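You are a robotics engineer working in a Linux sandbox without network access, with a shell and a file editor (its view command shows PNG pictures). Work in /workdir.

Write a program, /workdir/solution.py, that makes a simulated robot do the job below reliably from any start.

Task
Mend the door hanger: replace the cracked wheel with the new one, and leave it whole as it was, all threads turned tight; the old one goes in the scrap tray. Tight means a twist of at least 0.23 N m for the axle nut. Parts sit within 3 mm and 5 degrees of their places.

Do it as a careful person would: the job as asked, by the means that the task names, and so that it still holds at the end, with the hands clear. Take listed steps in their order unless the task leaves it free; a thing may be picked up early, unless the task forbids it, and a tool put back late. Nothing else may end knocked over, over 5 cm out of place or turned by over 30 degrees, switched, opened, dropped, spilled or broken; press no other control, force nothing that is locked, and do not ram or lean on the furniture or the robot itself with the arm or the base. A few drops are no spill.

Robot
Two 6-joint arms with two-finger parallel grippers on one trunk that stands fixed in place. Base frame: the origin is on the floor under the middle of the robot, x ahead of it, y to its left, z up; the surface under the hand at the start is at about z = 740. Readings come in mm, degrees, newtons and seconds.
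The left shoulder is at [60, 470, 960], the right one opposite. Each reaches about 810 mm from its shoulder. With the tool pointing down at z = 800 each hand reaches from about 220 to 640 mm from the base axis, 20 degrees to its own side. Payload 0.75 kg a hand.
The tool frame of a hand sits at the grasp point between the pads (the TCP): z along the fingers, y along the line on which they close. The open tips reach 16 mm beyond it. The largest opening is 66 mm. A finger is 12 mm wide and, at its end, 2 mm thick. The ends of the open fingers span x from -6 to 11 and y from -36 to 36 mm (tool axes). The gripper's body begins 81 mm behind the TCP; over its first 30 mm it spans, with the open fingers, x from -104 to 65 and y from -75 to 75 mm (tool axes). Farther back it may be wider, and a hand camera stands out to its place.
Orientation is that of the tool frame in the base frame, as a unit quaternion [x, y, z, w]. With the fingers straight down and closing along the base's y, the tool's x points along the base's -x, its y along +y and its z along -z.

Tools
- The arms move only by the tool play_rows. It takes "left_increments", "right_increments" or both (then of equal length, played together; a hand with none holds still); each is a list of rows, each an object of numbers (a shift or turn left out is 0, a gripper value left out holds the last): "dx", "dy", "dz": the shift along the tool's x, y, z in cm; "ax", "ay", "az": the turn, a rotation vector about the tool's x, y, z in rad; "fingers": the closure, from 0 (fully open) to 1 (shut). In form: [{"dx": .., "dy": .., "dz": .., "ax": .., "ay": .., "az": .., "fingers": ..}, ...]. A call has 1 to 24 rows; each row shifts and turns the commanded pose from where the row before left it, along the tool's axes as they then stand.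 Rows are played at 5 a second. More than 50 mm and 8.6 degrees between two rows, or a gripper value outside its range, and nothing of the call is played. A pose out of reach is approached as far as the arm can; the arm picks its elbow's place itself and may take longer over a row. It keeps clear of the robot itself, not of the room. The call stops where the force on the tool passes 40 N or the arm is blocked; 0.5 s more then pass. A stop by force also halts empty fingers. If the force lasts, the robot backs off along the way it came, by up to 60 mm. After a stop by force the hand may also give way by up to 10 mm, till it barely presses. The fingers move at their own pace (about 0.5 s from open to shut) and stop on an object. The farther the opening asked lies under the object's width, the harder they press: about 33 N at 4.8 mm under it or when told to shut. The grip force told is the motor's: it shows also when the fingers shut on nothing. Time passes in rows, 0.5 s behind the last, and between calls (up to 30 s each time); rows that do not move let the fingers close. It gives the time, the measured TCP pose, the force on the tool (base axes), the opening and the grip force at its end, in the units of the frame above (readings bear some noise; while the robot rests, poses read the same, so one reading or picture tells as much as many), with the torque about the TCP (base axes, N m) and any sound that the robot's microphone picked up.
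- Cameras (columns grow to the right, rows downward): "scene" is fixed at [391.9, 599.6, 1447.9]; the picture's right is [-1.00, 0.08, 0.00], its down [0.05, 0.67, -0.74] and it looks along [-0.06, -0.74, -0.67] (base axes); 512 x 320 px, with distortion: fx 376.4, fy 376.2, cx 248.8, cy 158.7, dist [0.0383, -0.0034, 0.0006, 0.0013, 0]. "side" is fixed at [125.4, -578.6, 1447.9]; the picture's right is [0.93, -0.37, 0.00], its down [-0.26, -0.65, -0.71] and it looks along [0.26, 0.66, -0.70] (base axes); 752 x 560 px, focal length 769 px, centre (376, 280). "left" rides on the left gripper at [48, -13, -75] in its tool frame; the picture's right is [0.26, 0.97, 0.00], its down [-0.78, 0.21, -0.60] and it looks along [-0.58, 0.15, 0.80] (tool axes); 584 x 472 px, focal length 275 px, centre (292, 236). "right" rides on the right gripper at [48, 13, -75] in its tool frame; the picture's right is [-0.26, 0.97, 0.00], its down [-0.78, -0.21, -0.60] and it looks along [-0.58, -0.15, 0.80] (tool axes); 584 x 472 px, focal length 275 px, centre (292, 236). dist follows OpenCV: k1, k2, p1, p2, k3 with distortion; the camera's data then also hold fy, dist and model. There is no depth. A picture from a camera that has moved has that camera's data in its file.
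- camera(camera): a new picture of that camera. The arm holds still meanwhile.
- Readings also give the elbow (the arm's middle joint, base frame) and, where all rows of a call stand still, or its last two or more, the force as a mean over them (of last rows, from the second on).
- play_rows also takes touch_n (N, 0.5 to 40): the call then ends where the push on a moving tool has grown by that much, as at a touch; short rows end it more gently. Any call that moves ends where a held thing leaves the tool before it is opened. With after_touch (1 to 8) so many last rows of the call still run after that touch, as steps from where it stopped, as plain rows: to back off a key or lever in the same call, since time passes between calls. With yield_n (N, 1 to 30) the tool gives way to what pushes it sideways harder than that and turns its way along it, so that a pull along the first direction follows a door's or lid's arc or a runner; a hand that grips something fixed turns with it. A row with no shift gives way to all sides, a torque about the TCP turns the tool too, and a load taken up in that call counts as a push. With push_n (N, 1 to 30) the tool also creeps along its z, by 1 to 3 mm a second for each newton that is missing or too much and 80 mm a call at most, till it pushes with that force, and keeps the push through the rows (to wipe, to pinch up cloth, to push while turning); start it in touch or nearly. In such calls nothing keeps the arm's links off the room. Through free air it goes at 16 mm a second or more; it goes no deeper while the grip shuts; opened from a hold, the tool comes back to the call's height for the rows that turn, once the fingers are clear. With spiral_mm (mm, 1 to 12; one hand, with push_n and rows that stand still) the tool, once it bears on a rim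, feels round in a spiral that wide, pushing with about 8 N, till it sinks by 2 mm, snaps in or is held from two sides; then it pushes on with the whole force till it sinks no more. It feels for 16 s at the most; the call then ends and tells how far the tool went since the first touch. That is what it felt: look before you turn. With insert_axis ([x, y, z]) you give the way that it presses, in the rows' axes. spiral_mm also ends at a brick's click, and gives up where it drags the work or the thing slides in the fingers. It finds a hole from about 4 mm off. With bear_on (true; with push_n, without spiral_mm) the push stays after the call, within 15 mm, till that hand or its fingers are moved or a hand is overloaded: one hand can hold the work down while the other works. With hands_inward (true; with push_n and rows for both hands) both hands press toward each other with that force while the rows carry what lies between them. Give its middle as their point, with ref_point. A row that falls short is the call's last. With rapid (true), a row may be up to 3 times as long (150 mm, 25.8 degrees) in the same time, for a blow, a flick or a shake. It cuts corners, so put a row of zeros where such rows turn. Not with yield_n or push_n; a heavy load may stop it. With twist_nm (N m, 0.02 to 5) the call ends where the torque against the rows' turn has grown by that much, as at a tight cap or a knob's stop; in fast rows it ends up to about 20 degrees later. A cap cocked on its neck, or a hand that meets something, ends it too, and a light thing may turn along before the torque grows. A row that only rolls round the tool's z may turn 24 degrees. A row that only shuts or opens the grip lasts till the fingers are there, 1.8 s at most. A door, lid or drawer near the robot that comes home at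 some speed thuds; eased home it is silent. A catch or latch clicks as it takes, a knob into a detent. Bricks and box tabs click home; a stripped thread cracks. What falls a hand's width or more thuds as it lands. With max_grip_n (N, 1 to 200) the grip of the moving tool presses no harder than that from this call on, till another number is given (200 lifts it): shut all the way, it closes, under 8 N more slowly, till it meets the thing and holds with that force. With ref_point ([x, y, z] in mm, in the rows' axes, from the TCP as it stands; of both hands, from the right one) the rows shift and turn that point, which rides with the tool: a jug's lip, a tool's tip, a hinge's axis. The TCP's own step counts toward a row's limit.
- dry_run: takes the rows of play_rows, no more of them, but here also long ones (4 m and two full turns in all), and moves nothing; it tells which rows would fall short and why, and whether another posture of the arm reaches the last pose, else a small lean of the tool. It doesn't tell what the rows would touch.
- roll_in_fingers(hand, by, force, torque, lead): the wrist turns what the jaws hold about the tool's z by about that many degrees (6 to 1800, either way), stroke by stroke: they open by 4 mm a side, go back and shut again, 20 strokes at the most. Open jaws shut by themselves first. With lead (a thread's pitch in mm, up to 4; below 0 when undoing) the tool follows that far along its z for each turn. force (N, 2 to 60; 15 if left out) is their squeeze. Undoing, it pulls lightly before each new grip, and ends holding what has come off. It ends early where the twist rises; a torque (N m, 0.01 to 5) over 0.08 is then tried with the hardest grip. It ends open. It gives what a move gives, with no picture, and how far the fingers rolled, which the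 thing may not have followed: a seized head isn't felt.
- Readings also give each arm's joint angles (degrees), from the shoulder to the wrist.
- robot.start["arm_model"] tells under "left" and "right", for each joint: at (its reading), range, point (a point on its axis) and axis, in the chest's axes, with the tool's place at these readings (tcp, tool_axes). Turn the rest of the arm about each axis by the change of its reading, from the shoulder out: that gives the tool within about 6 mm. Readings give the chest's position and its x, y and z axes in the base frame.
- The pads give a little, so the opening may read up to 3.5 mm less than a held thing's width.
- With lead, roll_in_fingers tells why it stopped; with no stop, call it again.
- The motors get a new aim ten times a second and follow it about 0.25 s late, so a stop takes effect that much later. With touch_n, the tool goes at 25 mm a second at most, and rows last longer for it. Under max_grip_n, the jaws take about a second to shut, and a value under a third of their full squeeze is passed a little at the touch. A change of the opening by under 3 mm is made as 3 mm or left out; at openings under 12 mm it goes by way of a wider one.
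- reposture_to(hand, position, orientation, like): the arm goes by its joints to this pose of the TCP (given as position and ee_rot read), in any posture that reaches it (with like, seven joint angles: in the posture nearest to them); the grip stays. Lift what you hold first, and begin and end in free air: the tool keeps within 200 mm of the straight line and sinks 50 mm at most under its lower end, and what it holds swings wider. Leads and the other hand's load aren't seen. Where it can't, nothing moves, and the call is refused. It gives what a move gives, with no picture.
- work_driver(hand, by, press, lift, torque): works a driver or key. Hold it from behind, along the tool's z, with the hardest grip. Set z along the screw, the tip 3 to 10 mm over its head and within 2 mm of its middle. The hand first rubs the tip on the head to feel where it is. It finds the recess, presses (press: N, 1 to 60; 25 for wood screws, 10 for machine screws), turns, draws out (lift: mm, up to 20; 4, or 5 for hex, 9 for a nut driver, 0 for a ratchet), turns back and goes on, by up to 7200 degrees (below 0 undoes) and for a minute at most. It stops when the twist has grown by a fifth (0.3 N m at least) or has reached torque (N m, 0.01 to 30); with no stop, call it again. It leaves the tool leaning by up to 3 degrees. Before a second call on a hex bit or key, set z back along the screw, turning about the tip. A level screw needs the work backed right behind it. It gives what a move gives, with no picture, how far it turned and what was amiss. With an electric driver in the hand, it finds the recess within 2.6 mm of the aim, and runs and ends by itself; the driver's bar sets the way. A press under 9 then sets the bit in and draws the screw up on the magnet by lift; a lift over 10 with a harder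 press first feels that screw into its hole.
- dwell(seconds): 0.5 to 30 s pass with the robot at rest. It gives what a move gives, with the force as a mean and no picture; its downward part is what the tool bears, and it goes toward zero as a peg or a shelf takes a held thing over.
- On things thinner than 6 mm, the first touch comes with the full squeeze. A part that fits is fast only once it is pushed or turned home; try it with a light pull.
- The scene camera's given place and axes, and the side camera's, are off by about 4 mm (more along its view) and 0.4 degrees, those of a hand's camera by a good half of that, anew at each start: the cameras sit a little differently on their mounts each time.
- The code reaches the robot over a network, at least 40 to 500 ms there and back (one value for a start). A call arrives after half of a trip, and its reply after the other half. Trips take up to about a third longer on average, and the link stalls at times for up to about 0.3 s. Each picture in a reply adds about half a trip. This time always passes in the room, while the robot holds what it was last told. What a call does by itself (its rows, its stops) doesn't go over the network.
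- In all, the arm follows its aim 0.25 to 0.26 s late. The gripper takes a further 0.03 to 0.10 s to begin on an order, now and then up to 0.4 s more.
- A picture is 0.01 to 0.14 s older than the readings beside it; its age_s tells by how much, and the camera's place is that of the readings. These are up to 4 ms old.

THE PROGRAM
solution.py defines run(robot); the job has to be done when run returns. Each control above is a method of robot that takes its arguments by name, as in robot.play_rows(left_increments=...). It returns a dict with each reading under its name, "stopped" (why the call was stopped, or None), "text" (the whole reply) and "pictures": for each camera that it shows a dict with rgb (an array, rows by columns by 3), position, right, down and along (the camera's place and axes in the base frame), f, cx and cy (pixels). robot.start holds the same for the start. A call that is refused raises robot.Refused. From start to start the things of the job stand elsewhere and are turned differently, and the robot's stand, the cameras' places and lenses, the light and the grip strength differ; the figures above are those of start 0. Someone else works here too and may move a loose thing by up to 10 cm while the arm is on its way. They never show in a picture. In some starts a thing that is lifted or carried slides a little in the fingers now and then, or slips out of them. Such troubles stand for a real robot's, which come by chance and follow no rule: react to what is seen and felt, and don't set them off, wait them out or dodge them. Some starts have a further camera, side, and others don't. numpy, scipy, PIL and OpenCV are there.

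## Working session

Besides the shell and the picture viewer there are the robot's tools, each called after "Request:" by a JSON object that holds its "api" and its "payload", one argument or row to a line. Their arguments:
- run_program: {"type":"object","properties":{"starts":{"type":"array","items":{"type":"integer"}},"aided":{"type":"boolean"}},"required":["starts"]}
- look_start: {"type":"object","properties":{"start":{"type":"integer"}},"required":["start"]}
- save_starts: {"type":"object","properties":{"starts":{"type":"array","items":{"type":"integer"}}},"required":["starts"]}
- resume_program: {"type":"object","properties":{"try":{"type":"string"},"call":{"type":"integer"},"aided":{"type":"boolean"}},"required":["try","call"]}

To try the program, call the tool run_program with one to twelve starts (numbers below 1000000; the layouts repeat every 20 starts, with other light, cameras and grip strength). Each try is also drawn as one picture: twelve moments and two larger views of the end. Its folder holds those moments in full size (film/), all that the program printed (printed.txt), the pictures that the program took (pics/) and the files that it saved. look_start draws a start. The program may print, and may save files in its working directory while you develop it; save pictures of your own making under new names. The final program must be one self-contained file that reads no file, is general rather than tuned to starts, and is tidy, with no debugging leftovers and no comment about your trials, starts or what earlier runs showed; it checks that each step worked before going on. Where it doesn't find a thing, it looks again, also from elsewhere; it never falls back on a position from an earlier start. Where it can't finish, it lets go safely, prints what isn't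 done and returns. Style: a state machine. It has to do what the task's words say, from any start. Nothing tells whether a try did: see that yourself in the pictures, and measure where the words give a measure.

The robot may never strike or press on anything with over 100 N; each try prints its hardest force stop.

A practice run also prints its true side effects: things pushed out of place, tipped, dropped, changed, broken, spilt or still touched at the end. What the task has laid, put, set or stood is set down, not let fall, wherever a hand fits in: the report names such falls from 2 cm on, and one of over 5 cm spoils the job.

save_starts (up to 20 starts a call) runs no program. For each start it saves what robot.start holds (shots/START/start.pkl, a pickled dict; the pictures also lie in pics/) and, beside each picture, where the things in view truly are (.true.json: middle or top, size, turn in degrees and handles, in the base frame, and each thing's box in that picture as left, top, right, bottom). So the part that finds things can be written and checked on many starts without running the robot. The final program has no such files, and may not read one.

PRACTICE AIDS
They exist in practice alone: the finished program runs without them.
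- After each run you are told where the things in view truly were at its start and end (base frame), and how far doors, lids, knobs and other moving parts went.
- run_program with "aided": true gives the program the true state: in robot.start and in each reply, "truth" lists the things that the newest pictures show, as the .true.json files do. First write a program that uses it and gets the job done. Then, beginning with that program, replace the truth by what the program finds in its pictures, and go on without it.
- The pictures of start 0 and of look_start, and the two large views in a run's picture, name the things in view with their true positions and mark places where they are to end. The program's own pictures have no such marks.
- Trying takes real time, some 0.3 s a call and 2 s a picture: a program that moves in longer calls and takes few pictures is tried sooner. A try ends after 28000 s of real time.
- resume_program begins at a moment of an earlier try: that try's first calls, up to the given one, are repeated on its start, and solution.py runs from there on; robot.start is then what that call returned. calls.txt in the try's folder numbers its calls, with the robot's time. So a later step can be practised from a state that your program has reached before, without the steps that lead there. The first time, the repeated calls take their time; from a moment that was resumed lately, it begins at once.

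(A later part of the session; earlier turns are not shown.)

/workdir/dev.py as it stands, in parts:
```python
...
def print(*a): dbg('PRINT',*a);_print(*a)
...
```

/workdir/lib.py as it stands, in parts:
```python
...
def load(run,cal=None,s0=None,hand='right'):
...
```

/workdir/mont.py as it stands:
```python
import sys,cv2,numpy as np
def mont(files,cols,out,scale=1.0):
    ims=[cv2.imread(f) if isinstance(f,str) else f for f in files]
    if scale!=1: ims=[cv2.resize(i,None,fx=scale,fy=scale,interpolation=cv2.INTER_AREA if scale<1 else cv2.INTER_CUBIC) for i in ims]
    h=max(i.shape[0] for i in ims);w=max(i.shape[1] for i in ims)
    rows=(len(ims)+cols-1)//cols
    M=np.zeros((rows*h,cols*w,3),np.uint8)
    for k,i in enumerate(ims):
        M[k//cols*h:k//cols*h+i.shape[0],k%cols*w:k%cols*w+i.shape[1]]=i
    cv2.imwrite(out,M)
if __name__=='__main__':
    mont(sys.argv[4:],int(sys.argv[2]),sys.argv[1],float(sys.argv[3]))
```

```bash
cd /workdir; sed -n 361,720p src/f_job.py; cat dev.py
```

```text
            found = finder.spot(self.terrain().floor, near, radius + 20 * part.setbacks, level=is_tray)
            if found.merit > 0.22 and (is_tray or found.share + found.merit > 0.95):
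                part.expect(found.T, 2, 4)
                if is_tray:
                    part.expect(pose(rz(yaw_of(found.T)), found.T[:3, 3] * [1, 1, 0]), (6, 6, 1), (0.7, 0.7, 8))
                closer = self.view(found.T[:3, 3], 60 + part.shape.radius)
                match = self.refit(part, closer) if closer else 0.0
                # Small parts are easily mistaken, so a poor match counts only where no better one turns up.
                if match > (1.45 if part.shape.radius < 20 and not self.on_stud(part) else 0):
                    return 'choose'
                doubtful.append((match, part.T))
                part.lost = True
        match, T = max(doubtful, key=lambda find: find[0], default=(0.0, None))
        if match:
            part.expect(T, 2, 4)
            part.half_hidden = True
            return 'choose'
        part.T, self.fresh = shift(*near), []
        raise Setback(f'{part.name} is not to be seen')

    def pick(self):
        """Looks at the part from just above, grips it and lifts it clear."""
        part, wanted = self.part, self.target
        arm, grasp = self.plan(wanted)
        for _ in range(3):
            if arm is None:
                return 'drag'
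            self.travel(arm, shift(z=HOVER) @ grasp)
            if not self.refit(part, self.look()):
                return 'choose'
            arm, grasp = self.plan(wanted)
            if arm is self.arm and arm.near(grasp):
                break
        else:
            raise Setback(f'{part.name} does not stay where it is seen')
        self.fresh = []
        way_in = unit(UP - grasp[2, 1] * grasp[:3, 1])
        arm.go(shift(z=arm.at[2, 3] - grasp[2, 3]) @ grasp, width=part.opening)
        arm.go(shift(*way_in * (2 * part.half + 4)) @ grasp)
        arm.go(grasp, pace=10)
        self.close_on(part, grasp)
        self.take_up(part)
        arm.rise(self.lift_of(part) + 4, pace=8)
        return 'carry'

    def drag(self):
        """Draws a part that can't be gripped into the open, with the shut fingertips pressed into its bore."""
        part, (_, press, arm, way) = self.part, self.best_drag()
        if press is None:
            raise Setback(f'there is no way to get at {part.name}')
        self.travel(arm, shift(z=HOVER) @ press)
        before = part.T[:3, 3]
        if not self.refit(part, self.look()):
            return 'choose'
        press = shift(*part.T[:3, 3] - before) @ press
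        part.lost, part.setbacks, self.fresh = True, part.setbacks + 1, []
        arm.go(shift(z=arm.at[2, 3] - press[2, 3]) @ press, width=0)
        arm.go(shift(z=8) @ press)
        arm.settle(shift(z=8) @ press, across=1, height=3, turn=5)
        self.lower(press)
        arm.go(shift(*way - 2 * UP) @ press, pace=6, push=6)
        part.T = shift(*way) @ part.T
        return 'choose'

    def close_on(self, part, grasp, leeway=1.0):
        miss = self.arm.settle(grasp, across=0.8, height=leeway, turn=2)
        if np.hypot(*miss[:2]) > 3 or abs(miss[2]) > leeway + 2:
            raise Setback(f'the fingers do not get down to {part.name}')
        if abs(self.arm.grip(0) - part.width - 0.5) > 3.5:
            raise Setback(f'the fingers did not close on {part.name}')

    def take_up(self, part):
        self.held, self.arm.load, part.half_hidden = part, part.weight, False
        self.hold = inv(self.arm.at) @ part.T
        self.hold = self.hold if self.hold[2, 2] < 0 else self.hold @ pose(DOWN)
        self.hold[1, 3] = 0

    def carry(self):
        """Brings the held part over its target, and there sees how it sits in the fingers."""
        part, arm, seen = self.held, self.arm, False
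        for _ in range(5):
            terrain = self.terrain()
            self.goal = self.placing(arm, self.hold, self.places(part, self.target, terrain, arm), terrain)[1]
            if self.goal is None:
                self.target = 'bench'
            elif seen and arm.near(self.goal):
                return 'fit' if self.target == 'seat' else 'set_down'
            else:
                self.travel(arm, shift(z=20) @ self.goal)
                shot, seen = self.look(), True
                if not self.refit_held(shot) or self.target == 'tray' and not self.refit(self.tray, shot):
                    self.target = 'bench'
        raise Setback(f'there is no place for {part.name}')

    def refit_held(self, shot):
        part, arm = self.held, self.arm
        if arm.width < part.width - 4:
            raise Setback(f'{part.name} is not in the fingers')
        into = adjoint(pose(self.hold[:3, :3].T))
        part.cov = into @ spread((2, 0.3, 2), (1.5, 5, 2)) @ into.T
        found = self.refit(part, shot)
        self.hold, part.lost = inv(arm.at) @ part.T, False
        return found

    def set_down(self):
        """Lowers the part until it rests, and lets go."""
        arm = self.arm
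        arm.go(shift(z=arm.at[2, 3] - self.goal[2, 3]) @ self.goal, shift(z=8) @ self.goal)
        if self.lower(self.goal) > 8:
            raise Setback(f'something is in the way under {self.held.name}')
        self.held.stops += 1
        self.let_go((3, 3, 0.5), (1.5, 1.5, 8))
        return 'confirm'

    def lower(self, goal):
        """Goes down to just under a pose, and tells how far above it the hand came to rest."""
        for _ in range(3):
            before = self.arm.at[2, 3]
            self.arm.go(shift(z=-2) @ goal, pace=5)
            height = self.arm.at[2, 3]
            if height < goal[2, 3] + 0.5 or height > before - 0.5:
                break
        return height - goal[2, 3]

    def let_go(self, mm, deg):
        part, arm = self.held, self.arm
        arm.grip(part.opening)
        self.held, arm.load, self.fresh = None, 0.0, []
        part.expect(self.goal @ self.hold, mm, deg)

    def fit(self):
        """Threads the part over the studs and down onto its seat; a nut is started on its thread."""
        part, arm, goal = self.held, self.arm, self.goal
        underside = (goal @ self.hold)[2, 3] - part.half
        mouth = shift(z=(SHOULDER if underside < SHOULDER - 2 else STUD_TOP) - underside) @ goal
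        over = shift(z=STUD_TOP + 5 - underside) @ goal
        arm.go(shift(z=arm.at[2, 3] - goal[2, 3]) @ goal, over)
        if underside < SHOULDER - 2:
            arm.settle(over, across=1.0, height=3)
            arm.go(shift(z=4) @ mouth, pace=6)
        arm.settle(shift(z=4) @ mouth, height=2)
        if part in self.nuts:
            self.lower(goal)
            stud = (goal @ self.hold)[:3, 3]
            arm.go(*[turned(shift(z=-4) @ goal, rz(deg), stud) for deg in np.linspace(0, FIRST_TURN, 16)])
            self.goal = turned(goal, rz(FIRST_TURN), stud)
            self.let_go((0.7, 0.7, 1.5), (2, 2, 8))
            return 'confirm'
        self.feel_in(mouth)
        if self.lower(goal) > 2.5:
            raise Setback(f'{part.name} sticks above its seat')
        self.let_go((0.7, 0.7, 1.5), (1.5, 1.5, 2))
        return 'confirm'

    def feel_in(self, mouth):
        """Presses lightly and circles ever wider until the bore has taken the stud."""
        arm, turns = self.arm, np.radians(np.arange(0, 720, 45))
        for radius in (0, 1.0, 1.8, 2.6):
            if radius:
                x, y, *_, turn = arm.miss(mouth)
                width = radius * np.linspace(0.5, 1, len(turns))
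                arm.sway(np.c_[x + width * np.cos(turns), y + width * np.sin(turns), turn + 0 * turns], push=7)
            if self.lower(shift(z=-5) @ mouth) < 2:
                return
        raise Setback(f'{self.held.name} does not go onto the studs')

    def confirm(self):
        """Draws the hand back and sees whether the part lies as it was left."""
        self.travel(self.arm, shift(z=HOVER) @ self.arm.at)
        self.refit(self.part, self.look())
        return 'choose'

    def nut_grasp(self, nut, arm, tips):
        """The hand's pose with its tips at a height, on a nut's stud and the flats nearest to its present turn."""
        middle = np.r_[(self.strap @ nut.seat)[:2, 3], nut.T[2, 3]]
        yaw = yaw_of(arm.at) + wrap(yaw_of(nut.T) - yaw_of(arm.at), 60)
        grasp = arm.within_reach(pose(rz(yaw) @ DOWN, np.r_[middle[:2], tips + TIP]), 8, middle)
        return shift(z=0.15 * tilt_of(grasp)) @ grasp

    def reach_nut(self, nut):
        """Looks at a nut from just above and, if it sits on its stud, brings the open fingers down to it."""
        arm = max(self.arms, key=lambda arm: min(arm.slack(nut.T @ pose(DOWN)), 20) + 5 * (arm is self.arm))
        self.travel(arm, shift(z=HOVER) @ self.nut_grasp(nut, arm, PLATE_TOP))
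        if not (self.refit(nut, self.look()) and self.threaded(nut)):
            return False
        self.fresh = []
        over = shift(z=22) @ self.nut_grasp(nut, arm, PLATE_TOP)
        arm.go(over, width=NUT_OPENING)
        arm.settle(over, across=1.5, height=4, turn=5)
        arm.go(shift(z=-14) @ over, pace=8)
        return True

    def regrip(self, nut, deg, by_tips=False):
        """Takes a new grip on a nut with room for a turn; the tips rise clear of the plate while the wrist goes back."""
        arm, sense = self.arm, np.sign(deg)
        arm.grip(NUT_OPENING)
        if sense * arm.twist + abs(deg) > STROKE_END:
            arm.settle(self.nut_grasp(nut, arm, PLATE_TOP + 9), across=2.5, height=3, tilt=3, turn=30)
            arm.roll(-sense * 60 * ((STROKE_END - 8 + sense * arm.twist) // 60))
        underside = max(nut.T[2, 3] - nut.half, PLATE_TOP)
        lowest, highest = max(PLATE_TOP + 0.7, underside - (0 if by_tips else 4)), underside + 2.7
        self.close_on(nut, self.nut_grasp(nut, arm, (lowest + highest) / 2), (highest - lowest) / 2)

    def turn_nut(self, nut, deg, **options):
        """Turns a gripped nut by so much, or as far as the wrist allows, and tells whether the twist stopped it."""
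        arm, sense, before = self.arm, np.sign(deg), self.arm.twist
        stopped = arm.roll(sense * min(abs(deg), STROKE_END - sense * before), **options)
        nut.T = shift(z=PITCH * (arm.twist - before) / 360) @ nut.T
        nut.T[:3, :3] = rz(yaw_of(arm.at) - sense * SLIP * max(arm.width - nut.width, 0))
        return stopped

    def unscrew(self):
        """Runs a nut up and off its thread, lifts it, and sees that the cheek plate stays behind."""
        nut = self.part
        if not self.reach_nut(nut):
            return 'choose'
        arm, nut.tight = self.arm, False
        for _ in range(9):
            to_go = 360 * (STUD_TOP + nut.half - nut.T[2, 3]) / PITCH - 170
            if to_go > 30:
                self.regrip(nut, to_go)
                self.turn_nut(nut, to_go)
        self.regrip(nut, 360, by_tips=True)
        self.turn_nut(nut, 360)
        nut.T[2, 3] = STUD_TOP + nut.half
        self.goal, self.helper = arm.at, arm
        self.take_up(nut)
        arm.rise(9, pace=4)
        found = Finder([self.look()], PLATE, self.scene(self.plate)).track(self.plate.T, spread((1, 1, 6), (3, 3, 1)))
        if found.share < 0.65 or found.T[2, 3] < self.plate.T[2, 3] + 4:
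            arm.rise(self.goal[2, 3] + 20 - arm.at[2, 3], pace=6)
            return 'carry'
        self.lower(self.goal)
        self.let_go((0.7, 0.7, 3), (1, 1, 10))
        return 'confirm'

    def screw(self):
        """Runs a nut down until the twist rises, pressing while it takes the thread, and then turns it tight."""
        nut = self.part
        if not self.reach_nut(nut):
            return 'choose'
        arm = self.arm
        for _ in range(int(self.off_seat(nut)[1] / PITCH) + 6):
            above = self.off_seat(nut)[1]
            self.regrip(nut, -360)
            if above > 7:
                arm.go(shift(z=-3) @ arm.at)
            if self.turn_nut(nut, -360, pace=23 if above > 3 else 8, twist_nm=0.7 * TIGHT):
                nut.tight = self.tighten(nut)
                if nut.tight:
                    break
        arm.grip(nut.opening)
        nut.T[2, 3] = max(nut.T[2, 3], nut.seat[2, 3])
        nut.expect(nut.T, (0.7, 0.7, 3), (1, 1, 10))
        return 'confirm'

    def tighten(self, nut):
        """Turns on in small steps, for a good margin over the twist that is asked, and tells whether that is passed."""
        arm, most = self.arm, 0.0
        for _ in range(4):
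            self.regrip(nut, -25)
            for _ in range(5):
                self.turn_nut(nut, -2.5)
                most = max(most, arm.torque)
                if most > 1.75 * TIGHT or arm.width > nut.width + 0.9:
                    break
            if not 0.6 * TIGHT < most < 1.75 * TIGHT:
                break
            if self.off_seat(nut)[1] < 3:
                nut.T[2, 3] = nut.seat[2, 3]
        return bool(most > 1.15 * TIGHT)

    def inspect(self):
        """A last look at the tray and at the top of the hanger."""
        for parts in ([self.tray, self.old], [self.plate, *self.nuts]):
            shot = self.view(parts[0].T[:3, 3], 90)
            for part in parts if shot else []:
                self.refit(part, shot)
        return 'choose' if self.undone() else 'finish'

    def undone(self):
        return ([f'{self.old.name} is not in {self.tray.name}'] * (not self.scrapped())
                + [f'{part.name} is not in its place' for part in self.parts[1:] if not self.seated(part)]
                + [f'{nut.name} is not turned tight' for nut in self.nuts if not nut.tight])

    def after_setback(self, state):
        """The state to go on with when one has failed."""
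        self.setbacks += 1
        if self.part:
            self.part.setbacks += 3 if state == 'search' else 1
        hopeless = self.setbacks > (40 if self.surveyed else 3) or self.part and self.part.setbacks > 12
        ending = {'give_up': 'release', 'release': 'finish', 'finish': 'report'}
        return ending.get(state, 'give_up' if hopeless else 'recover')

    def note_drop(self):
        arm, part = self.arm, self.held
        if part:
            part.T = arm.at @ self.hold
            if arm.width < part.width - 4:
                part.lost, self.held, arm.load, self.fresh = True, None, 0.0, []

    def recover(self):
        """Frees the hand and goes on from how things are now."""
        self.note_drop()
        arm, part = self.arm, self.held
        if part:
            arm.rise(self.lift_of(part) + 4, pace=8)
            if part.setbacks % 3 == 0:
                self.target = 'bench'
            return 'carry'
        if arm.width > 3:
            arm.grip(arm.width + 10)
        if self.part in self.parts and self.part.setbacks % 3 == 0 and not (self.part.lost or self.on_stud(self.part)):
            return 'drag'
        return 'choose' if self.surveyed else 'survey'

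    def give_up(self):
        """Puts what is still held on a free place of the bench."""
        self.note_drop()
        if self.held:
            self.target = 'bench'
            self.carry()
            self.set_down()
        return 'release'

    def release(self):
        """Opens the fingers, but only once what they hold rests on something."""
        self.note_drop()
        if self.held:
            with suppress(Setback):
                self.arm.go(shift(z=self.held.half - self.held.T[2, 3]) @ self.arm.at, pace=4, touch_n=12)
        self.held = None
        self.arm.grip(self.arm.width + 10)
        return 'finish'

    def finish(self):
        for arm in list(self.out):
            self.retire(arm)
        return 'report'

    def report(self):
        undone = self.undone()
        print('Not done: ' + '; '.join(undone) if undone else 'The hanger is mended.')


def run(robot):
    job, state = Job(robot), 'survey'
    while state:
        try:
            state = getattr(job, state)()
        except (Setback, robot.Refused) as setback:
            print(f'Setback in {state}: {setback}')
            state = job.after_setback(state)


# ---- DEV
import pickle, time, traceback
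np.set_printoptions(precision=2,suppress=True,linewidth=250)
LOG=[];DBG=[];LOOKS=[];JOB=[];T0=time.time()
def dbg(*a):
    DBG.append('[%d] '%(len(LOG)-1)+' '.join(str(round(float(x),2)) if isinstance(x,(float,np.floating)) else str(x) for x in a))
def say(*a): dbg(*a);print(DBG[-1])
class Rec:
    def __init__(s,robot): s.r=robot; s.start=robot.start; s.Refused=robot.Refused; s.last=robot.start; s.n=0; s.wait=0; LOG.append(('start',{},robot.start))
    def __getattr__(s,n):
        def f(**k):
            t=time.time();r=getattr(s.r,n)(**k); s.wait+=time.time()-t; LOG.append((n,k,{a:b for a,b in r.items() if a!='pictures'}))
            if r.get('stopped'): dbg('STOPPED',r['stopped'])
            if n=='camera': s.n+=1
            s.last=r
            if len(LOG)>MAXCALLS or s.n>MAXPICS or JOB[0].setbacks>MAXSET: raise KeyboardInterrupt('calls')
            return r
        return f
MAXCALLS=2200;MAXPICS=150;MAXSET=10
NAMES={id(OLD_WHEEL):'cracked wheel',id(NEW_WHEEL):'new wheel',id(COLLAR):'brass collar',id(PLATE):'cheek plate',id(NUT):'axle nut',id(TRAY):'scrap tray',id(BLOCK):'block',id(STRAP):'strap',id(HANGER):'hanger'}
def true_of(shape,T):
    r=JOB[0].robot;A=[t['centre'] for t in r.start.get('truth',[]) if t['name']=='cracked wheel']
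    c=[(np.array(t['centre'])-[A[0][0],A[0][1],740],t['tilt']) for t in r.last.get('truth',[]) if t['name']==NAMES[id(shape)]] if A else []
    return min(c,key=lambda x:np.linalg.norm(x[0]-T[:3,3])) if c else None
def hook(cls,name,after=None,before=None):
    f=getattr(cls,name)
    def g(s,*a,**k):
        b=before(s,*a,**k) if before else None
        r=f(s,*a,**k)
        if after: after(s,r,b,*a,**k)
        return r
    setattr(cls,name,g)
for _n in 'survey search pick carry set_down fit confirm unscrew screw inspect recover give_up finish drag'.split():
    if hasattr(Job,_n): hook(Job,_n,before=lambda s,n=_n:dbg('==',n,s.part and s.part.name,s.target,s.arm.hand,'t=%d'%(time.time()-T0)))
DEPTH=[0]
def _rec(kind,s,r,args):
    tr=true_of(s.shape,r.T)
    dbg('  ',kind,NAMES[id(s.shape)],'pic',[x.n for x in s.shots],'share',r.share,'merit',r.merit,r.T[:3,3],'tilt',tilt_of(r.T),'yaw',yaw_of(r.T),*(('ERR',apply(r.T,s.shape.middle)-tr[0],tr[1]) if tr else ()))
    LOOKS.append(dict(kind=kind,shots=[dict(n=x.n,cam=x.camera,meta=x.meta) for x in s.shots],shape=NAMES[id(s.shape)],scene=[(NAMES[id(a)],T.copy()) for a,T in s.scene],args=args,T=r.T,share=r.share,merit=r.merit,truth=tr))
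def _in(s,*a,**k): DEPTH[0]+=1
def _out(s,r,b,floor,near,radius,level):
    DEPTH[0]-=1;fl=getattr(getattr(floor,'__self__',None),'floors',None);_rec('spot',s,r,(None if fl is None else cv2.imencode('.png',(np.hstack([fl[...,0],fl[...,1]])*10).astype(np.uint16))[1],near,radius,level))
hook(Finder,'spot',_out,_in)
hook(Finder,'track',lambda s,r,b,*a:DEPTH[0] or _rec('track',s,r,a))
def _shot(s,r,b,p): r.n=s.robot.n;r.meta=(s.hand,s.mount,s.width,np.copy(s.gains))
hook(Arm,'shot',_shot)
hook(Arm,'learn',lambda s,r,b,seen,w:dbg('   learn',s.hand,'pic',s.robot.n,'res',apply(inv(s.expect(s.joints)[0])@seen,[0,0,74])-[0,0,74],'moved',(s.at-b)[:3,3],np.degrees(s.errors[:6]),s.errors[6:9],np.degrees(s.errors[9])),lambda s,*a:s.at)
hook(Workshop,'refit_strap',lambda s,r,b,sh:dbg('   strap',s.strap[:2,3],yaw_of(s.strap)))
hook(Arm,'settle',lambda s,r,b,*a,**k:dbg('   settled',len(LOG)-b,r),lambda s,*a,**k:len(LOG))
hook(Arm,'go',lambda s,r,b,*a,**k:dbg('   go',a[-1][:3,3],'miss',s.miss(a[-1]),'F',s.reading('mean force'),'w',s.width))
hook(Arm,'sway',lambda s,r,b,*a,**k:k and dbg('   sway',s.at[:3,3],'F',s.reading('mean force')))
hook(Arm,'roll',lambda s,r,b,d,**k:dbg('   roll',d,'twist',s.twist,'torque',s.torque,'w',s.width,s.at[:3,3],'F',s.reading('mean force')))
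hook(Arm,'grip',lambda s,r,b,w:dbg('   grip',w,r,s.reading('gripper_force')))
hook(Workshop,'fly',lambda s,r,b,arm,g:dbg('   fly',arm.hand,g[:3,3],'yaw',yaw_of(g),'lean',tilt_of(g),'slack',arm.slack(g),'at',arm.at[:3,3]))
hook(Job,'best_grasp',lambda s,r,b,*a:dbg('   grasp',s.target,r[0],r[1] and (r[1].hand,r[2][:3,3],round(yaw_of(r[2])),round(tilt_of(r[2]))),'%.1fs'%(time.time()-b)),lambda *a:time.time())
hook(Job,'__init__',before=lambda s,r:JOB.append(s))
_run=run;_print=print
def print(*a): dbg('PRINT',*a);_print(*a)
def run(robot):
    robot=Rec(robot)
    try: _run(robot)
    except BaseException: print(traceback.format_exc()[-(30 if 'KeyboardI' in traceback.format_exc() else 900):])
    finally:
        j=JOB[0];print('calls',len(LOG),'pics',robot.n,'real',int(time.time()-T0),'wait',int(robot.wait),'undone',len(j.undone()))
        t=j.terrain();cv2.imwrite('map.png',np.dstack([j.chart.bare*120,np.clip(t.feared*2,0,255),np.clip(t.floors[...,0]*2,0,255)]).astype(np.uint8))
        pickle.dump(LOG,open('log.pkl','wb'));pickle.dump(LOOKS,open('looks.pkl','wb'));open('dbg.txt','w').write('\n'.join(DBG)+'\n')
import zlib,copy
SNAPS={}
def _snap(s):
    r,f=s.robot,s.fresh;st=s.arms[0].state;pics=st.pop('pictures',None)
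    s.robot=None;s.fresh=[]
    for a in s.arms: a.robot=None
    d={k:v for k,v in s.__dict__.items() if k in('strap','surveyed','rounds')}
    d['parts']=[{k:v for k,v in p.__dict__.items() if k!='shape'} for p in s.parts+[s.tray]]
    d['arms']=[{k:v for k,v in a.__dict__.items() if k not in('robot','chain','state')} for a in s.arms]
    d['chart']=[s.chart.bare.astype(np.float16),s.chart.overhung.astype(np.float16)];d['arm']=s.arms.index(s.arm)
    SNAPS[len(LOG)-1]=zlib.compress(pickle.dumps(d),1)
    s.robot,s.fresh=r,f
    for a in s.arms: a.robot=r
    pickle.dump(SNAPS,open('snaps.pkl','wb'))
hook(Job,'choose',before=_snap)
def resume_from(run,call):
    def survey(s):
        d=pickle.loads(zlib.decompress(pickle.load(open(f'/workdir/runs/{run}/snaps.pkl','rb'))[call]))
        for p,x in zip(s.parts+[s.tray],d.pop('parts')): p.__dict__.update(x)
        for a,x in zip(s.arms,d.pop('arms')): a.__dict__.update(x)
        s.chart.bare,s.chart.overhung=[x.astype(np.float32) for x in d.pop('chart')];s.arm=s.arms[d.pop('arm')];s.out=[s.arm];s.__dict__.update(d)
        s.arm.play(PAUSE)
        return 'choose'
    Job.survey=survey
    first=pickle.load(open(f'/workdir/runs/{run}/log.pkl','rb'))[0][2];_init=Job.__init__
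    def init(s,robot): robot.start={**first,**robot.start};_init(s,robot)
    Job.__init__=init
```

```bash
cd /workdir; ls shots runs | tr '\n' ' '; python3 - <<'E'
import pickle,glob,numpy as np
for f in sorted(glob.glob('shots/*/start.pkl'),key=lambda f:int(f.split('/')[1])):
    s=pickle.load(open(f,'rb'));print(f.split('/')[1],s['left_position'],s['right_position'],s['chest position'])
for f in sorted(glob.glob('runs/030*/log.pkl')):
    s=pickle.load(open(f,'rb'))[0][2];print(f.split('/')[1],s['left_position'],s['right_position'],s['chest position'], s['right_ee_rot'])
E
```

```text
runs: 002_start0 003_start0 004_start1 005_start1 006_start1 007_start1 008_start0 008_start3 008_start6 009_start0 010_start0 011_start6 012_start0 013_start6 014_start0 015_start0 016_start0 017_start0 017_start6 018_start0 019_start0 019_start1 019_start3 019_start6 020_start15 021_start3 022_start3 022_start7 023_start1 023_start7 024_start1 024_start3 025_start0 025_start13 025_start15 025_start3 025_start4 025_start5 026_start15 027_start5 028_start0 028_start10 028_start11 028_start12 028_start13 028_start14 028_start2 028_start6 028_start8 028_start9 029_start1 029_start13 029_start16 029_start17 029_start18 029_start19 029_start3 029_start4 029_start5 029_start7 030_start100 030_start101 030_start102 030_start103 030_start105 030_start106 030_start108 030_start109 030_start111 030_start112 030_start113 030_start114  shots: 0 1 10 11 12 13 14 15 16 17 18 19 2 3 4 5 6 7 8 9 0 [341.1, 95.6, 981.5] [308.4, -174.7, 1099.3] [0.0, -0.2, 960.3]
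1 [372.0, 191.1, 1026.1] [314.8, -162.2, 1068.4] [0.1, -0.1, 960.0]
2 [322.3, 147.1, 1019.4] [261.7, -124.7, 1080.4] [-0.3, -0.2, 960.0]
3 [271.2, 103.9, 1075.0] [323.8, -144.3, 1056.7] [0.1, 0.1, 960.0]
4 [331.2, 125.1, 1030.4] [339.4, -99.5, 1011.3] [0.1, 0.2, 960.0]
5 [327.3, 136.0, 1041.9] [332.5, -121.9, 1034.0] [0.0, -0.1, 960.1]
6 [273.3, 97.6, 1062.8] [383.2, -166.6, 982.1] [0.1, 0.0, 960.0]
7 [280.5, 75.2, 1065.5] [359.8, -213.6, 1067.0] [0.0, -0.0, 960.0]
8 [335.3, 114.4, 981.2] [266.7, -114.2, 1075.5] [-0.1, -0.1, 960.1]
9 [283.2, 62.1, 1046.4] [310.2, -171.8, 1111.3] [-0.1, 0.0, 960.0]
10 [351.2, 45.9, 1014.2] [331.1, -255.2, 1103.7] [0.2, -0.1, 959.9]
11 [282.1, 68.2, 1069.5] [264.1, -120.3, 1068.5] [-0.1, 0.1, 959.9]
12 [333.1, 120.7, 1020.5] [304.2, -181.2, 1096.0] [0.0, 0.1, 960.1]
13 [359.2, 281.7, 1045.8] [352.2, -35.5, 1016.6] [-0.0, 0.1, 959.9]
14 [318.4, 155.0, 1035.0] [383.1, -166.8, 981.6] [0.1, 0.1, 960.2]
15 [338.0, 106.2, 1027.9] [415.6, -232.2, 1006.1] [0.0, 0.1, 960.0]
16 [337.5, 107.9, 1023.3] [310.6, -170.5, 1068.3] [0.1, -0.1, 960.0]
17 [285.2, 51.7, 1046.3] [357.3, -217.1, 1044.4] [0.1, 0.1, 960.2]
18 [342.7, 89.7, 980.6] [378.0, -178.7, 981.9] [0.2, -0.1, 960.0]
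19 [335.4, 113.3, 981.4] [330.3, -127.7, 1024.8] [-0.0, 0.2, 959.8]
030_start100 [341.2, 95.5, 981.3] [332.7, -253.9, 1097.0] [0.0, 0.1, 960.1] [-0.001, 1.0, -0.003, -0.004]
030_start101 [381.5, 170.8, 980.9] [334.9, -114.8, 982.3] [-0.1, 0.1, 959.9] [-0.001, 1.0, -0.004, -0.003]
030_start102 [360.3, 212.8, 1055.8] [341.1, -94.5, 1046.4] [-0.1, -0.0, 960.2] [-0.001, 1.0, -0.005, -0.004]
030_start103 [340.1, 100.7, 1021.0] [306.8, -738.6, 1053.6] [0.0, 0.3, 960.0] [0.0, 1.0, 0.013, -0.012]
030_start105 [336.0, 110.9, 980.9] [329.6, -128.5, 1040.8] [-0.1, -0.0, 960.0] [-0.001, 1.0, -0.004, -0.004]
030_start106 [333.0, 119.1, 981.1] [273.8, -95.1, 1063.8] [0.0, 0.1, 960.0] [0.0, 1.0, -0.005, -0.003]
030_start108 [344.6, 82.9, 1009.0] [358.8, -215.4, 1053.3] [-0.0, 0.1, 960.0] [-0.001, 1.0, -0.004, -0.003]
030_start109 [340.4, 98.0, 1043.2] [356.2, -219.6, 1058.2] [-0.0, -0.2, 960.1] [-0.001, 1.0, -0.003, -0.004]
030_start111 [279.3, 80.4, 1072.6] [307.8, -176.1, 1109.0] [0.1, -0.0, 960.2] [0.0, 1.0, -0.003, -0.004]
030_start112 [281.4, 71.1, 1048.1] [324.0, -142.5, 1061.0] [0.1, -0.0, 960.0] [0.0, 1.0, -0.005, -0.004]
030_start113 [349.2, 229.6, 1077.1] [350.4, -48.4, 1019.5] [0.1, -0.0, 960.1] [-0.001, 1.0, -0.005, -0.004]
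030_start114 [331.2, 124.6, 1014.7] [331.0, -125.2, 1028.6] [0.1, 0.0, 959.9] [-0.001, 1.0, -0.005, -0.004]
```

Request:
{"api": "save_starts", "payload": {
  "starts": [103,120,121,122,123,124,125,126,127,128,129,130,131,132,133,134,135,136,137,138]
}}

```text
shots/103: start.pkl, pics/000_scene.true.json, pics/000_right.true.json, pics/000_left.true.json, pics/000_side.true.json
shots/120: start.pkl, pics/000_scene.true.json, pics/000_right.true.json, pics/000_left.true.json, pics/000_side.true.json
shots/121: start.pkl, pics/000_scene.true.json, pics/000_right.true.json, pics/000_left.true.json, pics/000_side.true.json
shots/122: start.pkl, pics/000_scene.true.json, pics/000_right.true.json, pics/000_left.true.json, pics/000_side.true.json
shots/123: start.pkl, pics/000_scene.true.json, pics/000_right.true.json, pics/000_left.true.json, pics/000_side.true.json
shots/124: start.pkl, pics/000_scene.true.json, pics/000_right.true.json, pics/000_left.true.json, pics/000_side.true.json
shots/125: start.pkl, pics/000_scene.true.json, pics/000_right.true.json, pics/000_left.true.json, pics/000_side.true.json
shots/126: start.pkl, pics/000_scene.true.json, pics/000_right.true.json, pics/000_left.true.json, pics/000_side.true.json
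shots/127: start.pkl, pics/000_scene.true.json, pics/000_right.true.json, pics/000_left.true.json, pics/000_side.true.json
shots/128: start.pkl, pics/000_scene.true.json, pics/000_right.true.json, pics/000_left.true.json, pics/000_side.true.json
shots/129: start.pkl, pics/000_scene.true.json, pics/000_right.true.json, pics/000_left.true.json, pics/000_side.true.json
shots/130: start.pkl, pics/000_scene.true.json, pics/000_right.true.json, pics/000_left.true.json, pics/000_side.true.json
shots/131: start.pkl, pics/000_scene.true.json, pics/000_right.true.json, pics/000_left.true.json, pics/000_side.true.json
shots/132: start.pkl, pics/000_scene.true.json, pics/000_right.true.json, pics/000_left.true.json, pics/000_side.true.json
shots/133: start.pkl, pics/000_scene.true.json, pics/000_right.true.json, pics/000_left.true.json, pics/000_side.true.json
shots/134: start.pkl, pics/000_scene.true.json, pics/000_right.true.json, pics/000_left.true.json, pics/000_side.true.json
shots/135: start.pkl, pics/000_scene.true.json, pics/000_right.true.json, pics/000_left.true.json, pics/000_side.true.json
shots/136: start.pkl, pics/000_scene.true.json, pics/000_right.true.json, pics/000_left.true.json, pics/000_side.true.json
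shots/137: start.pkl, pics/000_scene.true.json, pics/000_right.true.json, pics/000_left.true.json, pics/000_side.true.json
shots/138: start.pkl, pics/000_scene.true.json, pics/000_right.true.json, pics/000_left.true.json, pics/000_side.true.json
```

```bash
cd /workdir; python3 - <<'E'
import pickle,glob,numpy as np,json
for f in sorted(glob.glob('shots/1??/start.pkl'),key=lambda f:int(f.split('/')[1])):
    s=pickle.load(open(f,'rb'));
    t=json.load(open(f.replace('start.pkl','pics/000_scene.true.json')))
    t=t if isinstance(t,list) else t.get('things',t)
    d={x['name']:x for x in t}
    print(f.split('/')[1],s['left_position'],s['right_position'],[ (n[:7],[round(v) for v in d[n]['centre'][:2]]) for n in ('cracked wheel','new wheel','scrap tray') if n in d])
E
python3 mont.py v/m.png 2 0.9 shots/103/pics/000_scene.png shots/103/pics/000_side.png shots/103/pics/000_right.png shots/103/pics/000_left.png
```

```text
103 [340.1, 100.7, 1021.0] [306.8, -738.6, 1053.6] [('cracked', [520, -95]), ('new whe', [416, -343]), ('scrap t', [334, 152])]
120 [348.7, 63.9, 1009.1] [388.4, -245.2, 1008.2] [('cracked', [470, -145]), ('new whe', [397, -204]), ('scrap t', [355, 138])]
121 [334.0, 118.5, 1031.7] [371.4, -192.8, 1028.0] [('cracked', [470, -45]), ('new whe', [310, -262]), ('scrap t', [326, 188])]
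122 [259.6, 129.9, 1098.0] [338.1, -104.0, 981.7] [('cracked', [470, -45]), ('new whe', [418, -280]), ('scrap t', [358, 241])]
123 [339.3, 102.2, 1021.4] [267.1, -113.6, 1075.8] [('cracked', [520, -95]), ('new whe', [416, -343]), ('scrap t', [334, 152])]
124 [307.0, 177.0, 1097.9] [334.2, -117.2, 981.9] [('cracked', [470, -45]), ('new whe', [575, 32]), ('scrap t', [354, 218])]
125 [267.3, 112.5, 1069.0] [325.5, -139.3, 1061.6] [('cracked', [470, -45]), ('new whe', [560, -69]), ('scrap t', [356, 138])]
126 [323.3, 145.0, 1029.2] [268.6, -108.7, 1089.4] [('cracked', [470, -45]), ('new whe', [322, -224]), ('scrap t', [369, 194])]
127 [344.2, 83.5, 1032.9] [365.0, -281.9, 1030.1] [('cracked', [470, -145]), ('new whe', [400, -324]), ('scrap t', [338, 113])]
128 [343.6, 86.0, 980.3] [368.8, -197.2, 1038.0] [('cracked', [520, -95]), ('new whe', [460, -281]), ('scrap t', [345, 119])]
129 [275.2, 91.5, 1066.0] [352.2, -225.7, 1082.1] [('cracked', [520, -95]), ('new whe', [501, -270]), ('scrap t', [331, 118])]
130 [346.0, 76.6, 1028.1] [380.4, -252.2, 1020.9] [('cracked', [470, -145]), ('new whe', [290, -376]), ('scrap t', [333, 82])]
131 [332.8, 121.7, 1024.1] [362.1, -210.2, 1051.3] [('cracked', [520, -95]), ('new whe', [439, -82]), ('scrap t', [355, 127])]
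132 [338.7, 103.9, 1014.0] [315.3, -161.8, 1048.9] [('cracked', [520, -95]), ('new whe', [549, -229]), ('scrap t', [381, 146])]
133 [432.2, 408.6, 1025.2] [348.8, -59.2, 1035.5] [('cracked', [470, 55]), ('new whe', [442, -184]), ('scrap t', [344, 332])]
134 [320.9, 149.8, 1032.9] [372.9, -189.2, 1026.9] [('cracked', [470, -45]), ('new whe', [473, -272]), ('scrap t', [336, 215])]
135 [344.2, 83.2, 1034.4] [323.3, -143.9, 1035.6] [('cracked', [520, -95]), ('new whe', [472, -284]), ('scrap t', [364, 123])]
136 [339.2, 102.7, 1032.2] [321.1, -149.5, 1028.5] [('cracked', [520, -95]), ('new whe', [382, -321]), ('scrap t', [348, 114])]
137 [343.2, 87.3, 980.6] [299.3, -189.2, 1104.9] [('cracked', [470, -145]), ('new whe', [379, -395]), ('scrap t', [400, 140])]
138 [341.8, 92.9, 980.4] [380.3, -174.0, 982.0] [('cracked', [520, -95]), ('new whe', [471, -339]), ('scrap t', [393, 175])]
```

View /workdir/v/m.png

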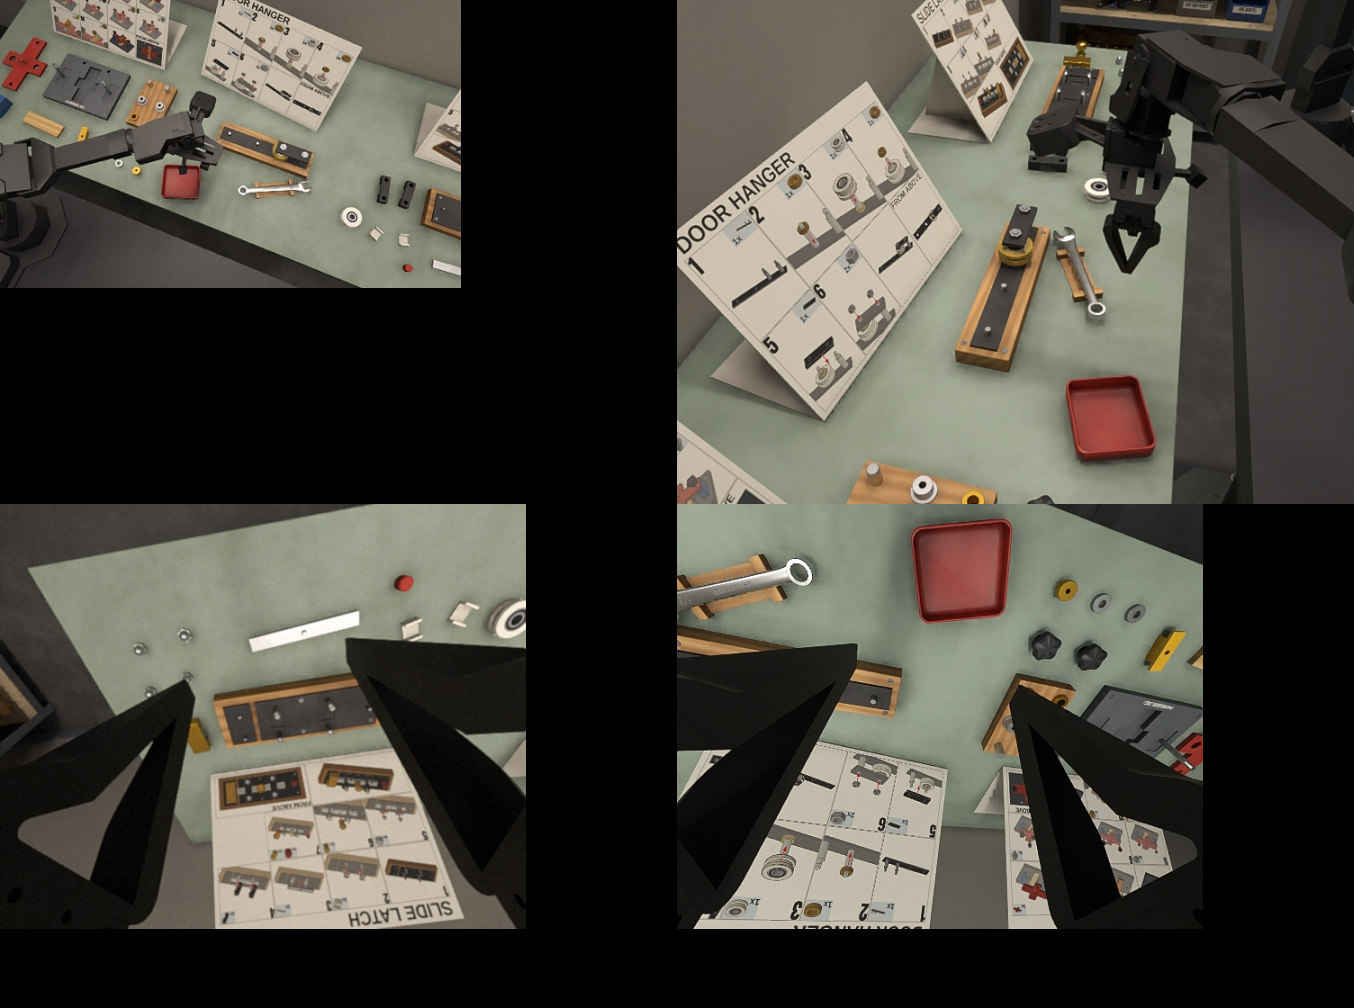

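```bash
cd /workdir; cat lg.sh st.sh t24.py; grep -n "PRINT\|STOPPED" runs/030_start109/dbg.txt runs/030_start114/dbg.txt runs/029_start13/dbg.txt | cut -c1-220
```

```text
#!/bin/sh
# lg.sh run from to : compact log
awk -v a=$2 -v b=$3 '{n=substr($1,2)+0} n>=a&&n<=b' /workdir/runs/$1/dbg.txt | grep -v "${4:-strap \[}" | sed 's/ moved.*//; s/  */ /g' | cut -c1-170
#!/bin/sh
grep "==\|PRINT" /workdir/runs/$1/dbg.txt | cut -c1-90 | awk '{printf "%s | ", $0} END{print ""}' | sed 's/== //g; s/the //g; s/ t=[0-9]*//g; s/ left / L /g; s/ right / R /g; s/cheek //g; s/ wheel//g'
from lib import *
import time
def job_of(run,upto=None):
    r=R();r.start=pickle.load(open(f'/workdir/runs/{run}/log.pkl','rb'))[0][2];j=Job(r)
    A=[t['centre'] for t in r.start['truth'] if t['name']=='cracked wheel'][0]
    for a in j.arms: a.move_world(shift(A[0],A[1]))
    done=set();LL=looks(run)[:upto]
    for l in LL:
        for x in l['shots'] if l['shape']!='hanger' else []:
            if x['n'] in done: continue
            done.add(x['n']);j.chart.enter(shot_of(run,x),[(SH[n],T) for n,T in l['scene']]+[(SH[l['shape']],l['T'])]*(l['kind']=='track'),14 if x['meta'][2]<60 else 2)
    l=LL[-1];free=j.parts+[j.tray]
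    for n,T in l['scene'][2:]+[(l['shape'],l['T'])]:
        p=next(p for p in free if p.shape is SH[n]);free.remove(p);p.expect(T,1,1);j.part=p
    j.arm=j.arms[0];return j
if __name__=='__main__':
  for run in sys.argv[1:]:
    j=job_of(run);t=time.time();c,p,a,w=j.best_drag();print(j.part.name,j.part.T[:3,3],c,p[:3,3],tilt_of(p),yaw_of(p),a.hand,w,time.time()-t)
runs/030_start109/dbg.txt:244:[203] PRINT Setback in carry: TEST: let go of the cheek plate at [ -60. -100.   66.]
runs/030_start109/dbg.txt:297:[238] PRINT Setback in carry: TEST: let go of the cracked wheel at [-119.  157.   63.]
runs/030_start109/dbg.txt:385:[305] STOPPED stopped in row 1 (right hand): the force on the tool passed its limit at 40 N (the readings are from after the stop); the commanded pose is now the measured one
runs/030_start109/dbg.txt:386:[306] PRINT Setback in pick: stopped in row 1 (right hand): the force on the tool passed its limit at 40 N (the readings are from after the stop); the commanded pose is now the measured one
runs/030_start109/dbg.txt:445:[352] PRINT Setback in fit: the cheek plate sticks above its seat
runs/030_start109/dbg.txt:549:[440] STOPPED stopped in row 17 (right hand): the torque grew by the amount asked; the commanded pose is now the measured one
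runs/030_start109/dbg.txt:695:[549] STOPPED stopped in row 24 (right hand): the torque grew by the amount asked; the commanded pose is now the measured one
runs/030_start109/dbg.txt:731:[577] PRINT The hanger is mended.
runs/030_start109/dbg.txt:732:[577] PRINT calls 578 pics 75 real 1570 wait 1383 undone 0
runs/030_start114/dbg.txt:189:[186] PRINT Setback in carry: TEST: let go of the post's nut at [   2. -129.   51.]
runs/030_start114/dbg.txt:217:[204] PRINT Setback in carry: TEST: let go of the cheek plate at [ -96. -140.   54.]
runs/030_start114/dbg.txt:245:[225] PRINT Setback in carry: TEST: let go of the collar at [-128. -116.   52.]
runs/030_start114/dbg.txt:273:[248] PRINT Setback in carry: TEST: let go of the cracked wheel at [-69. 194.  65.]
runs/030_start114/dbg.txt:435:[372] PRINT Setback in fit: the cheek plate sticks above its seat
runs/030_start114/dbg.txt:542:[471] STOPPED stopped in row 18 (right hand): the torque grew by the amount asked; the commanded pose is now the measured one
runs/030_start114/dbg.txt:647:[558] STOPPED stopped in row 17 (right hand): the torque grew by the amount asked; the commanded pose is now the measured one
runs/030_start114/dbg.txt:677:[577] PRINT The hanger is mended.
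runs/030_start114/dbg.txt:678:[577] PRINT calls 578 pics 66 real 1513 wait 1371 undone 0
runs/029_start13/dbg.txt:301:[265] PRINT Setback in pick: TEST: let go of the new wheel at [ -21. -237.   49.]
runs/029_start13/dbg.txt:336:[287] PRINT Setback in carry: TEST: let go of the new wheel at [ -21. -233.   83.]
runs/029_start13/dbg.txt:390:[328] PRINT Setback in pick: TEST: let go of the new wheel at [ -99. -144.   47.]
runs/029_start13/dbg.txt:486:[394] PRINT Setback in carry: TEST: let go of the cheek plate at [ 40. 187.  77.]
runs/029_start13/dbg.txt:613:[505] STOPPED stopped in row 18 (left hand): the torque grew by the amount asked; the commanded pose is now the measured one
runs/029_start13/dbg.txt:658:[540] STOPPED stopped in row 1 (left hand): the force on the tool passed its limit at 40 N (the readings are from after the stop); the commanded pose is now the measured one
runs/029_start13/dbg.txt:659:[541] PRINT Setback in fit: stopped in row 1 (left hand): the force on the tool passed its limit at 40 N (the readings are from after the stop); the commanded pose is now the measured one
runs/029_start13/dbg.txt:731:[618] STOPPED stopped in row 19 (right hand): the torque grew by the amount asked; the commanded pose is now the measured one
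runs/029_start13/dbg.txt:761:[636] PRINT The hanger is mended.
runs/029_start13/dbg.txt:762:[636] PRINT calls 637 pics 74 real 1251 wait 1119 undone 0
```

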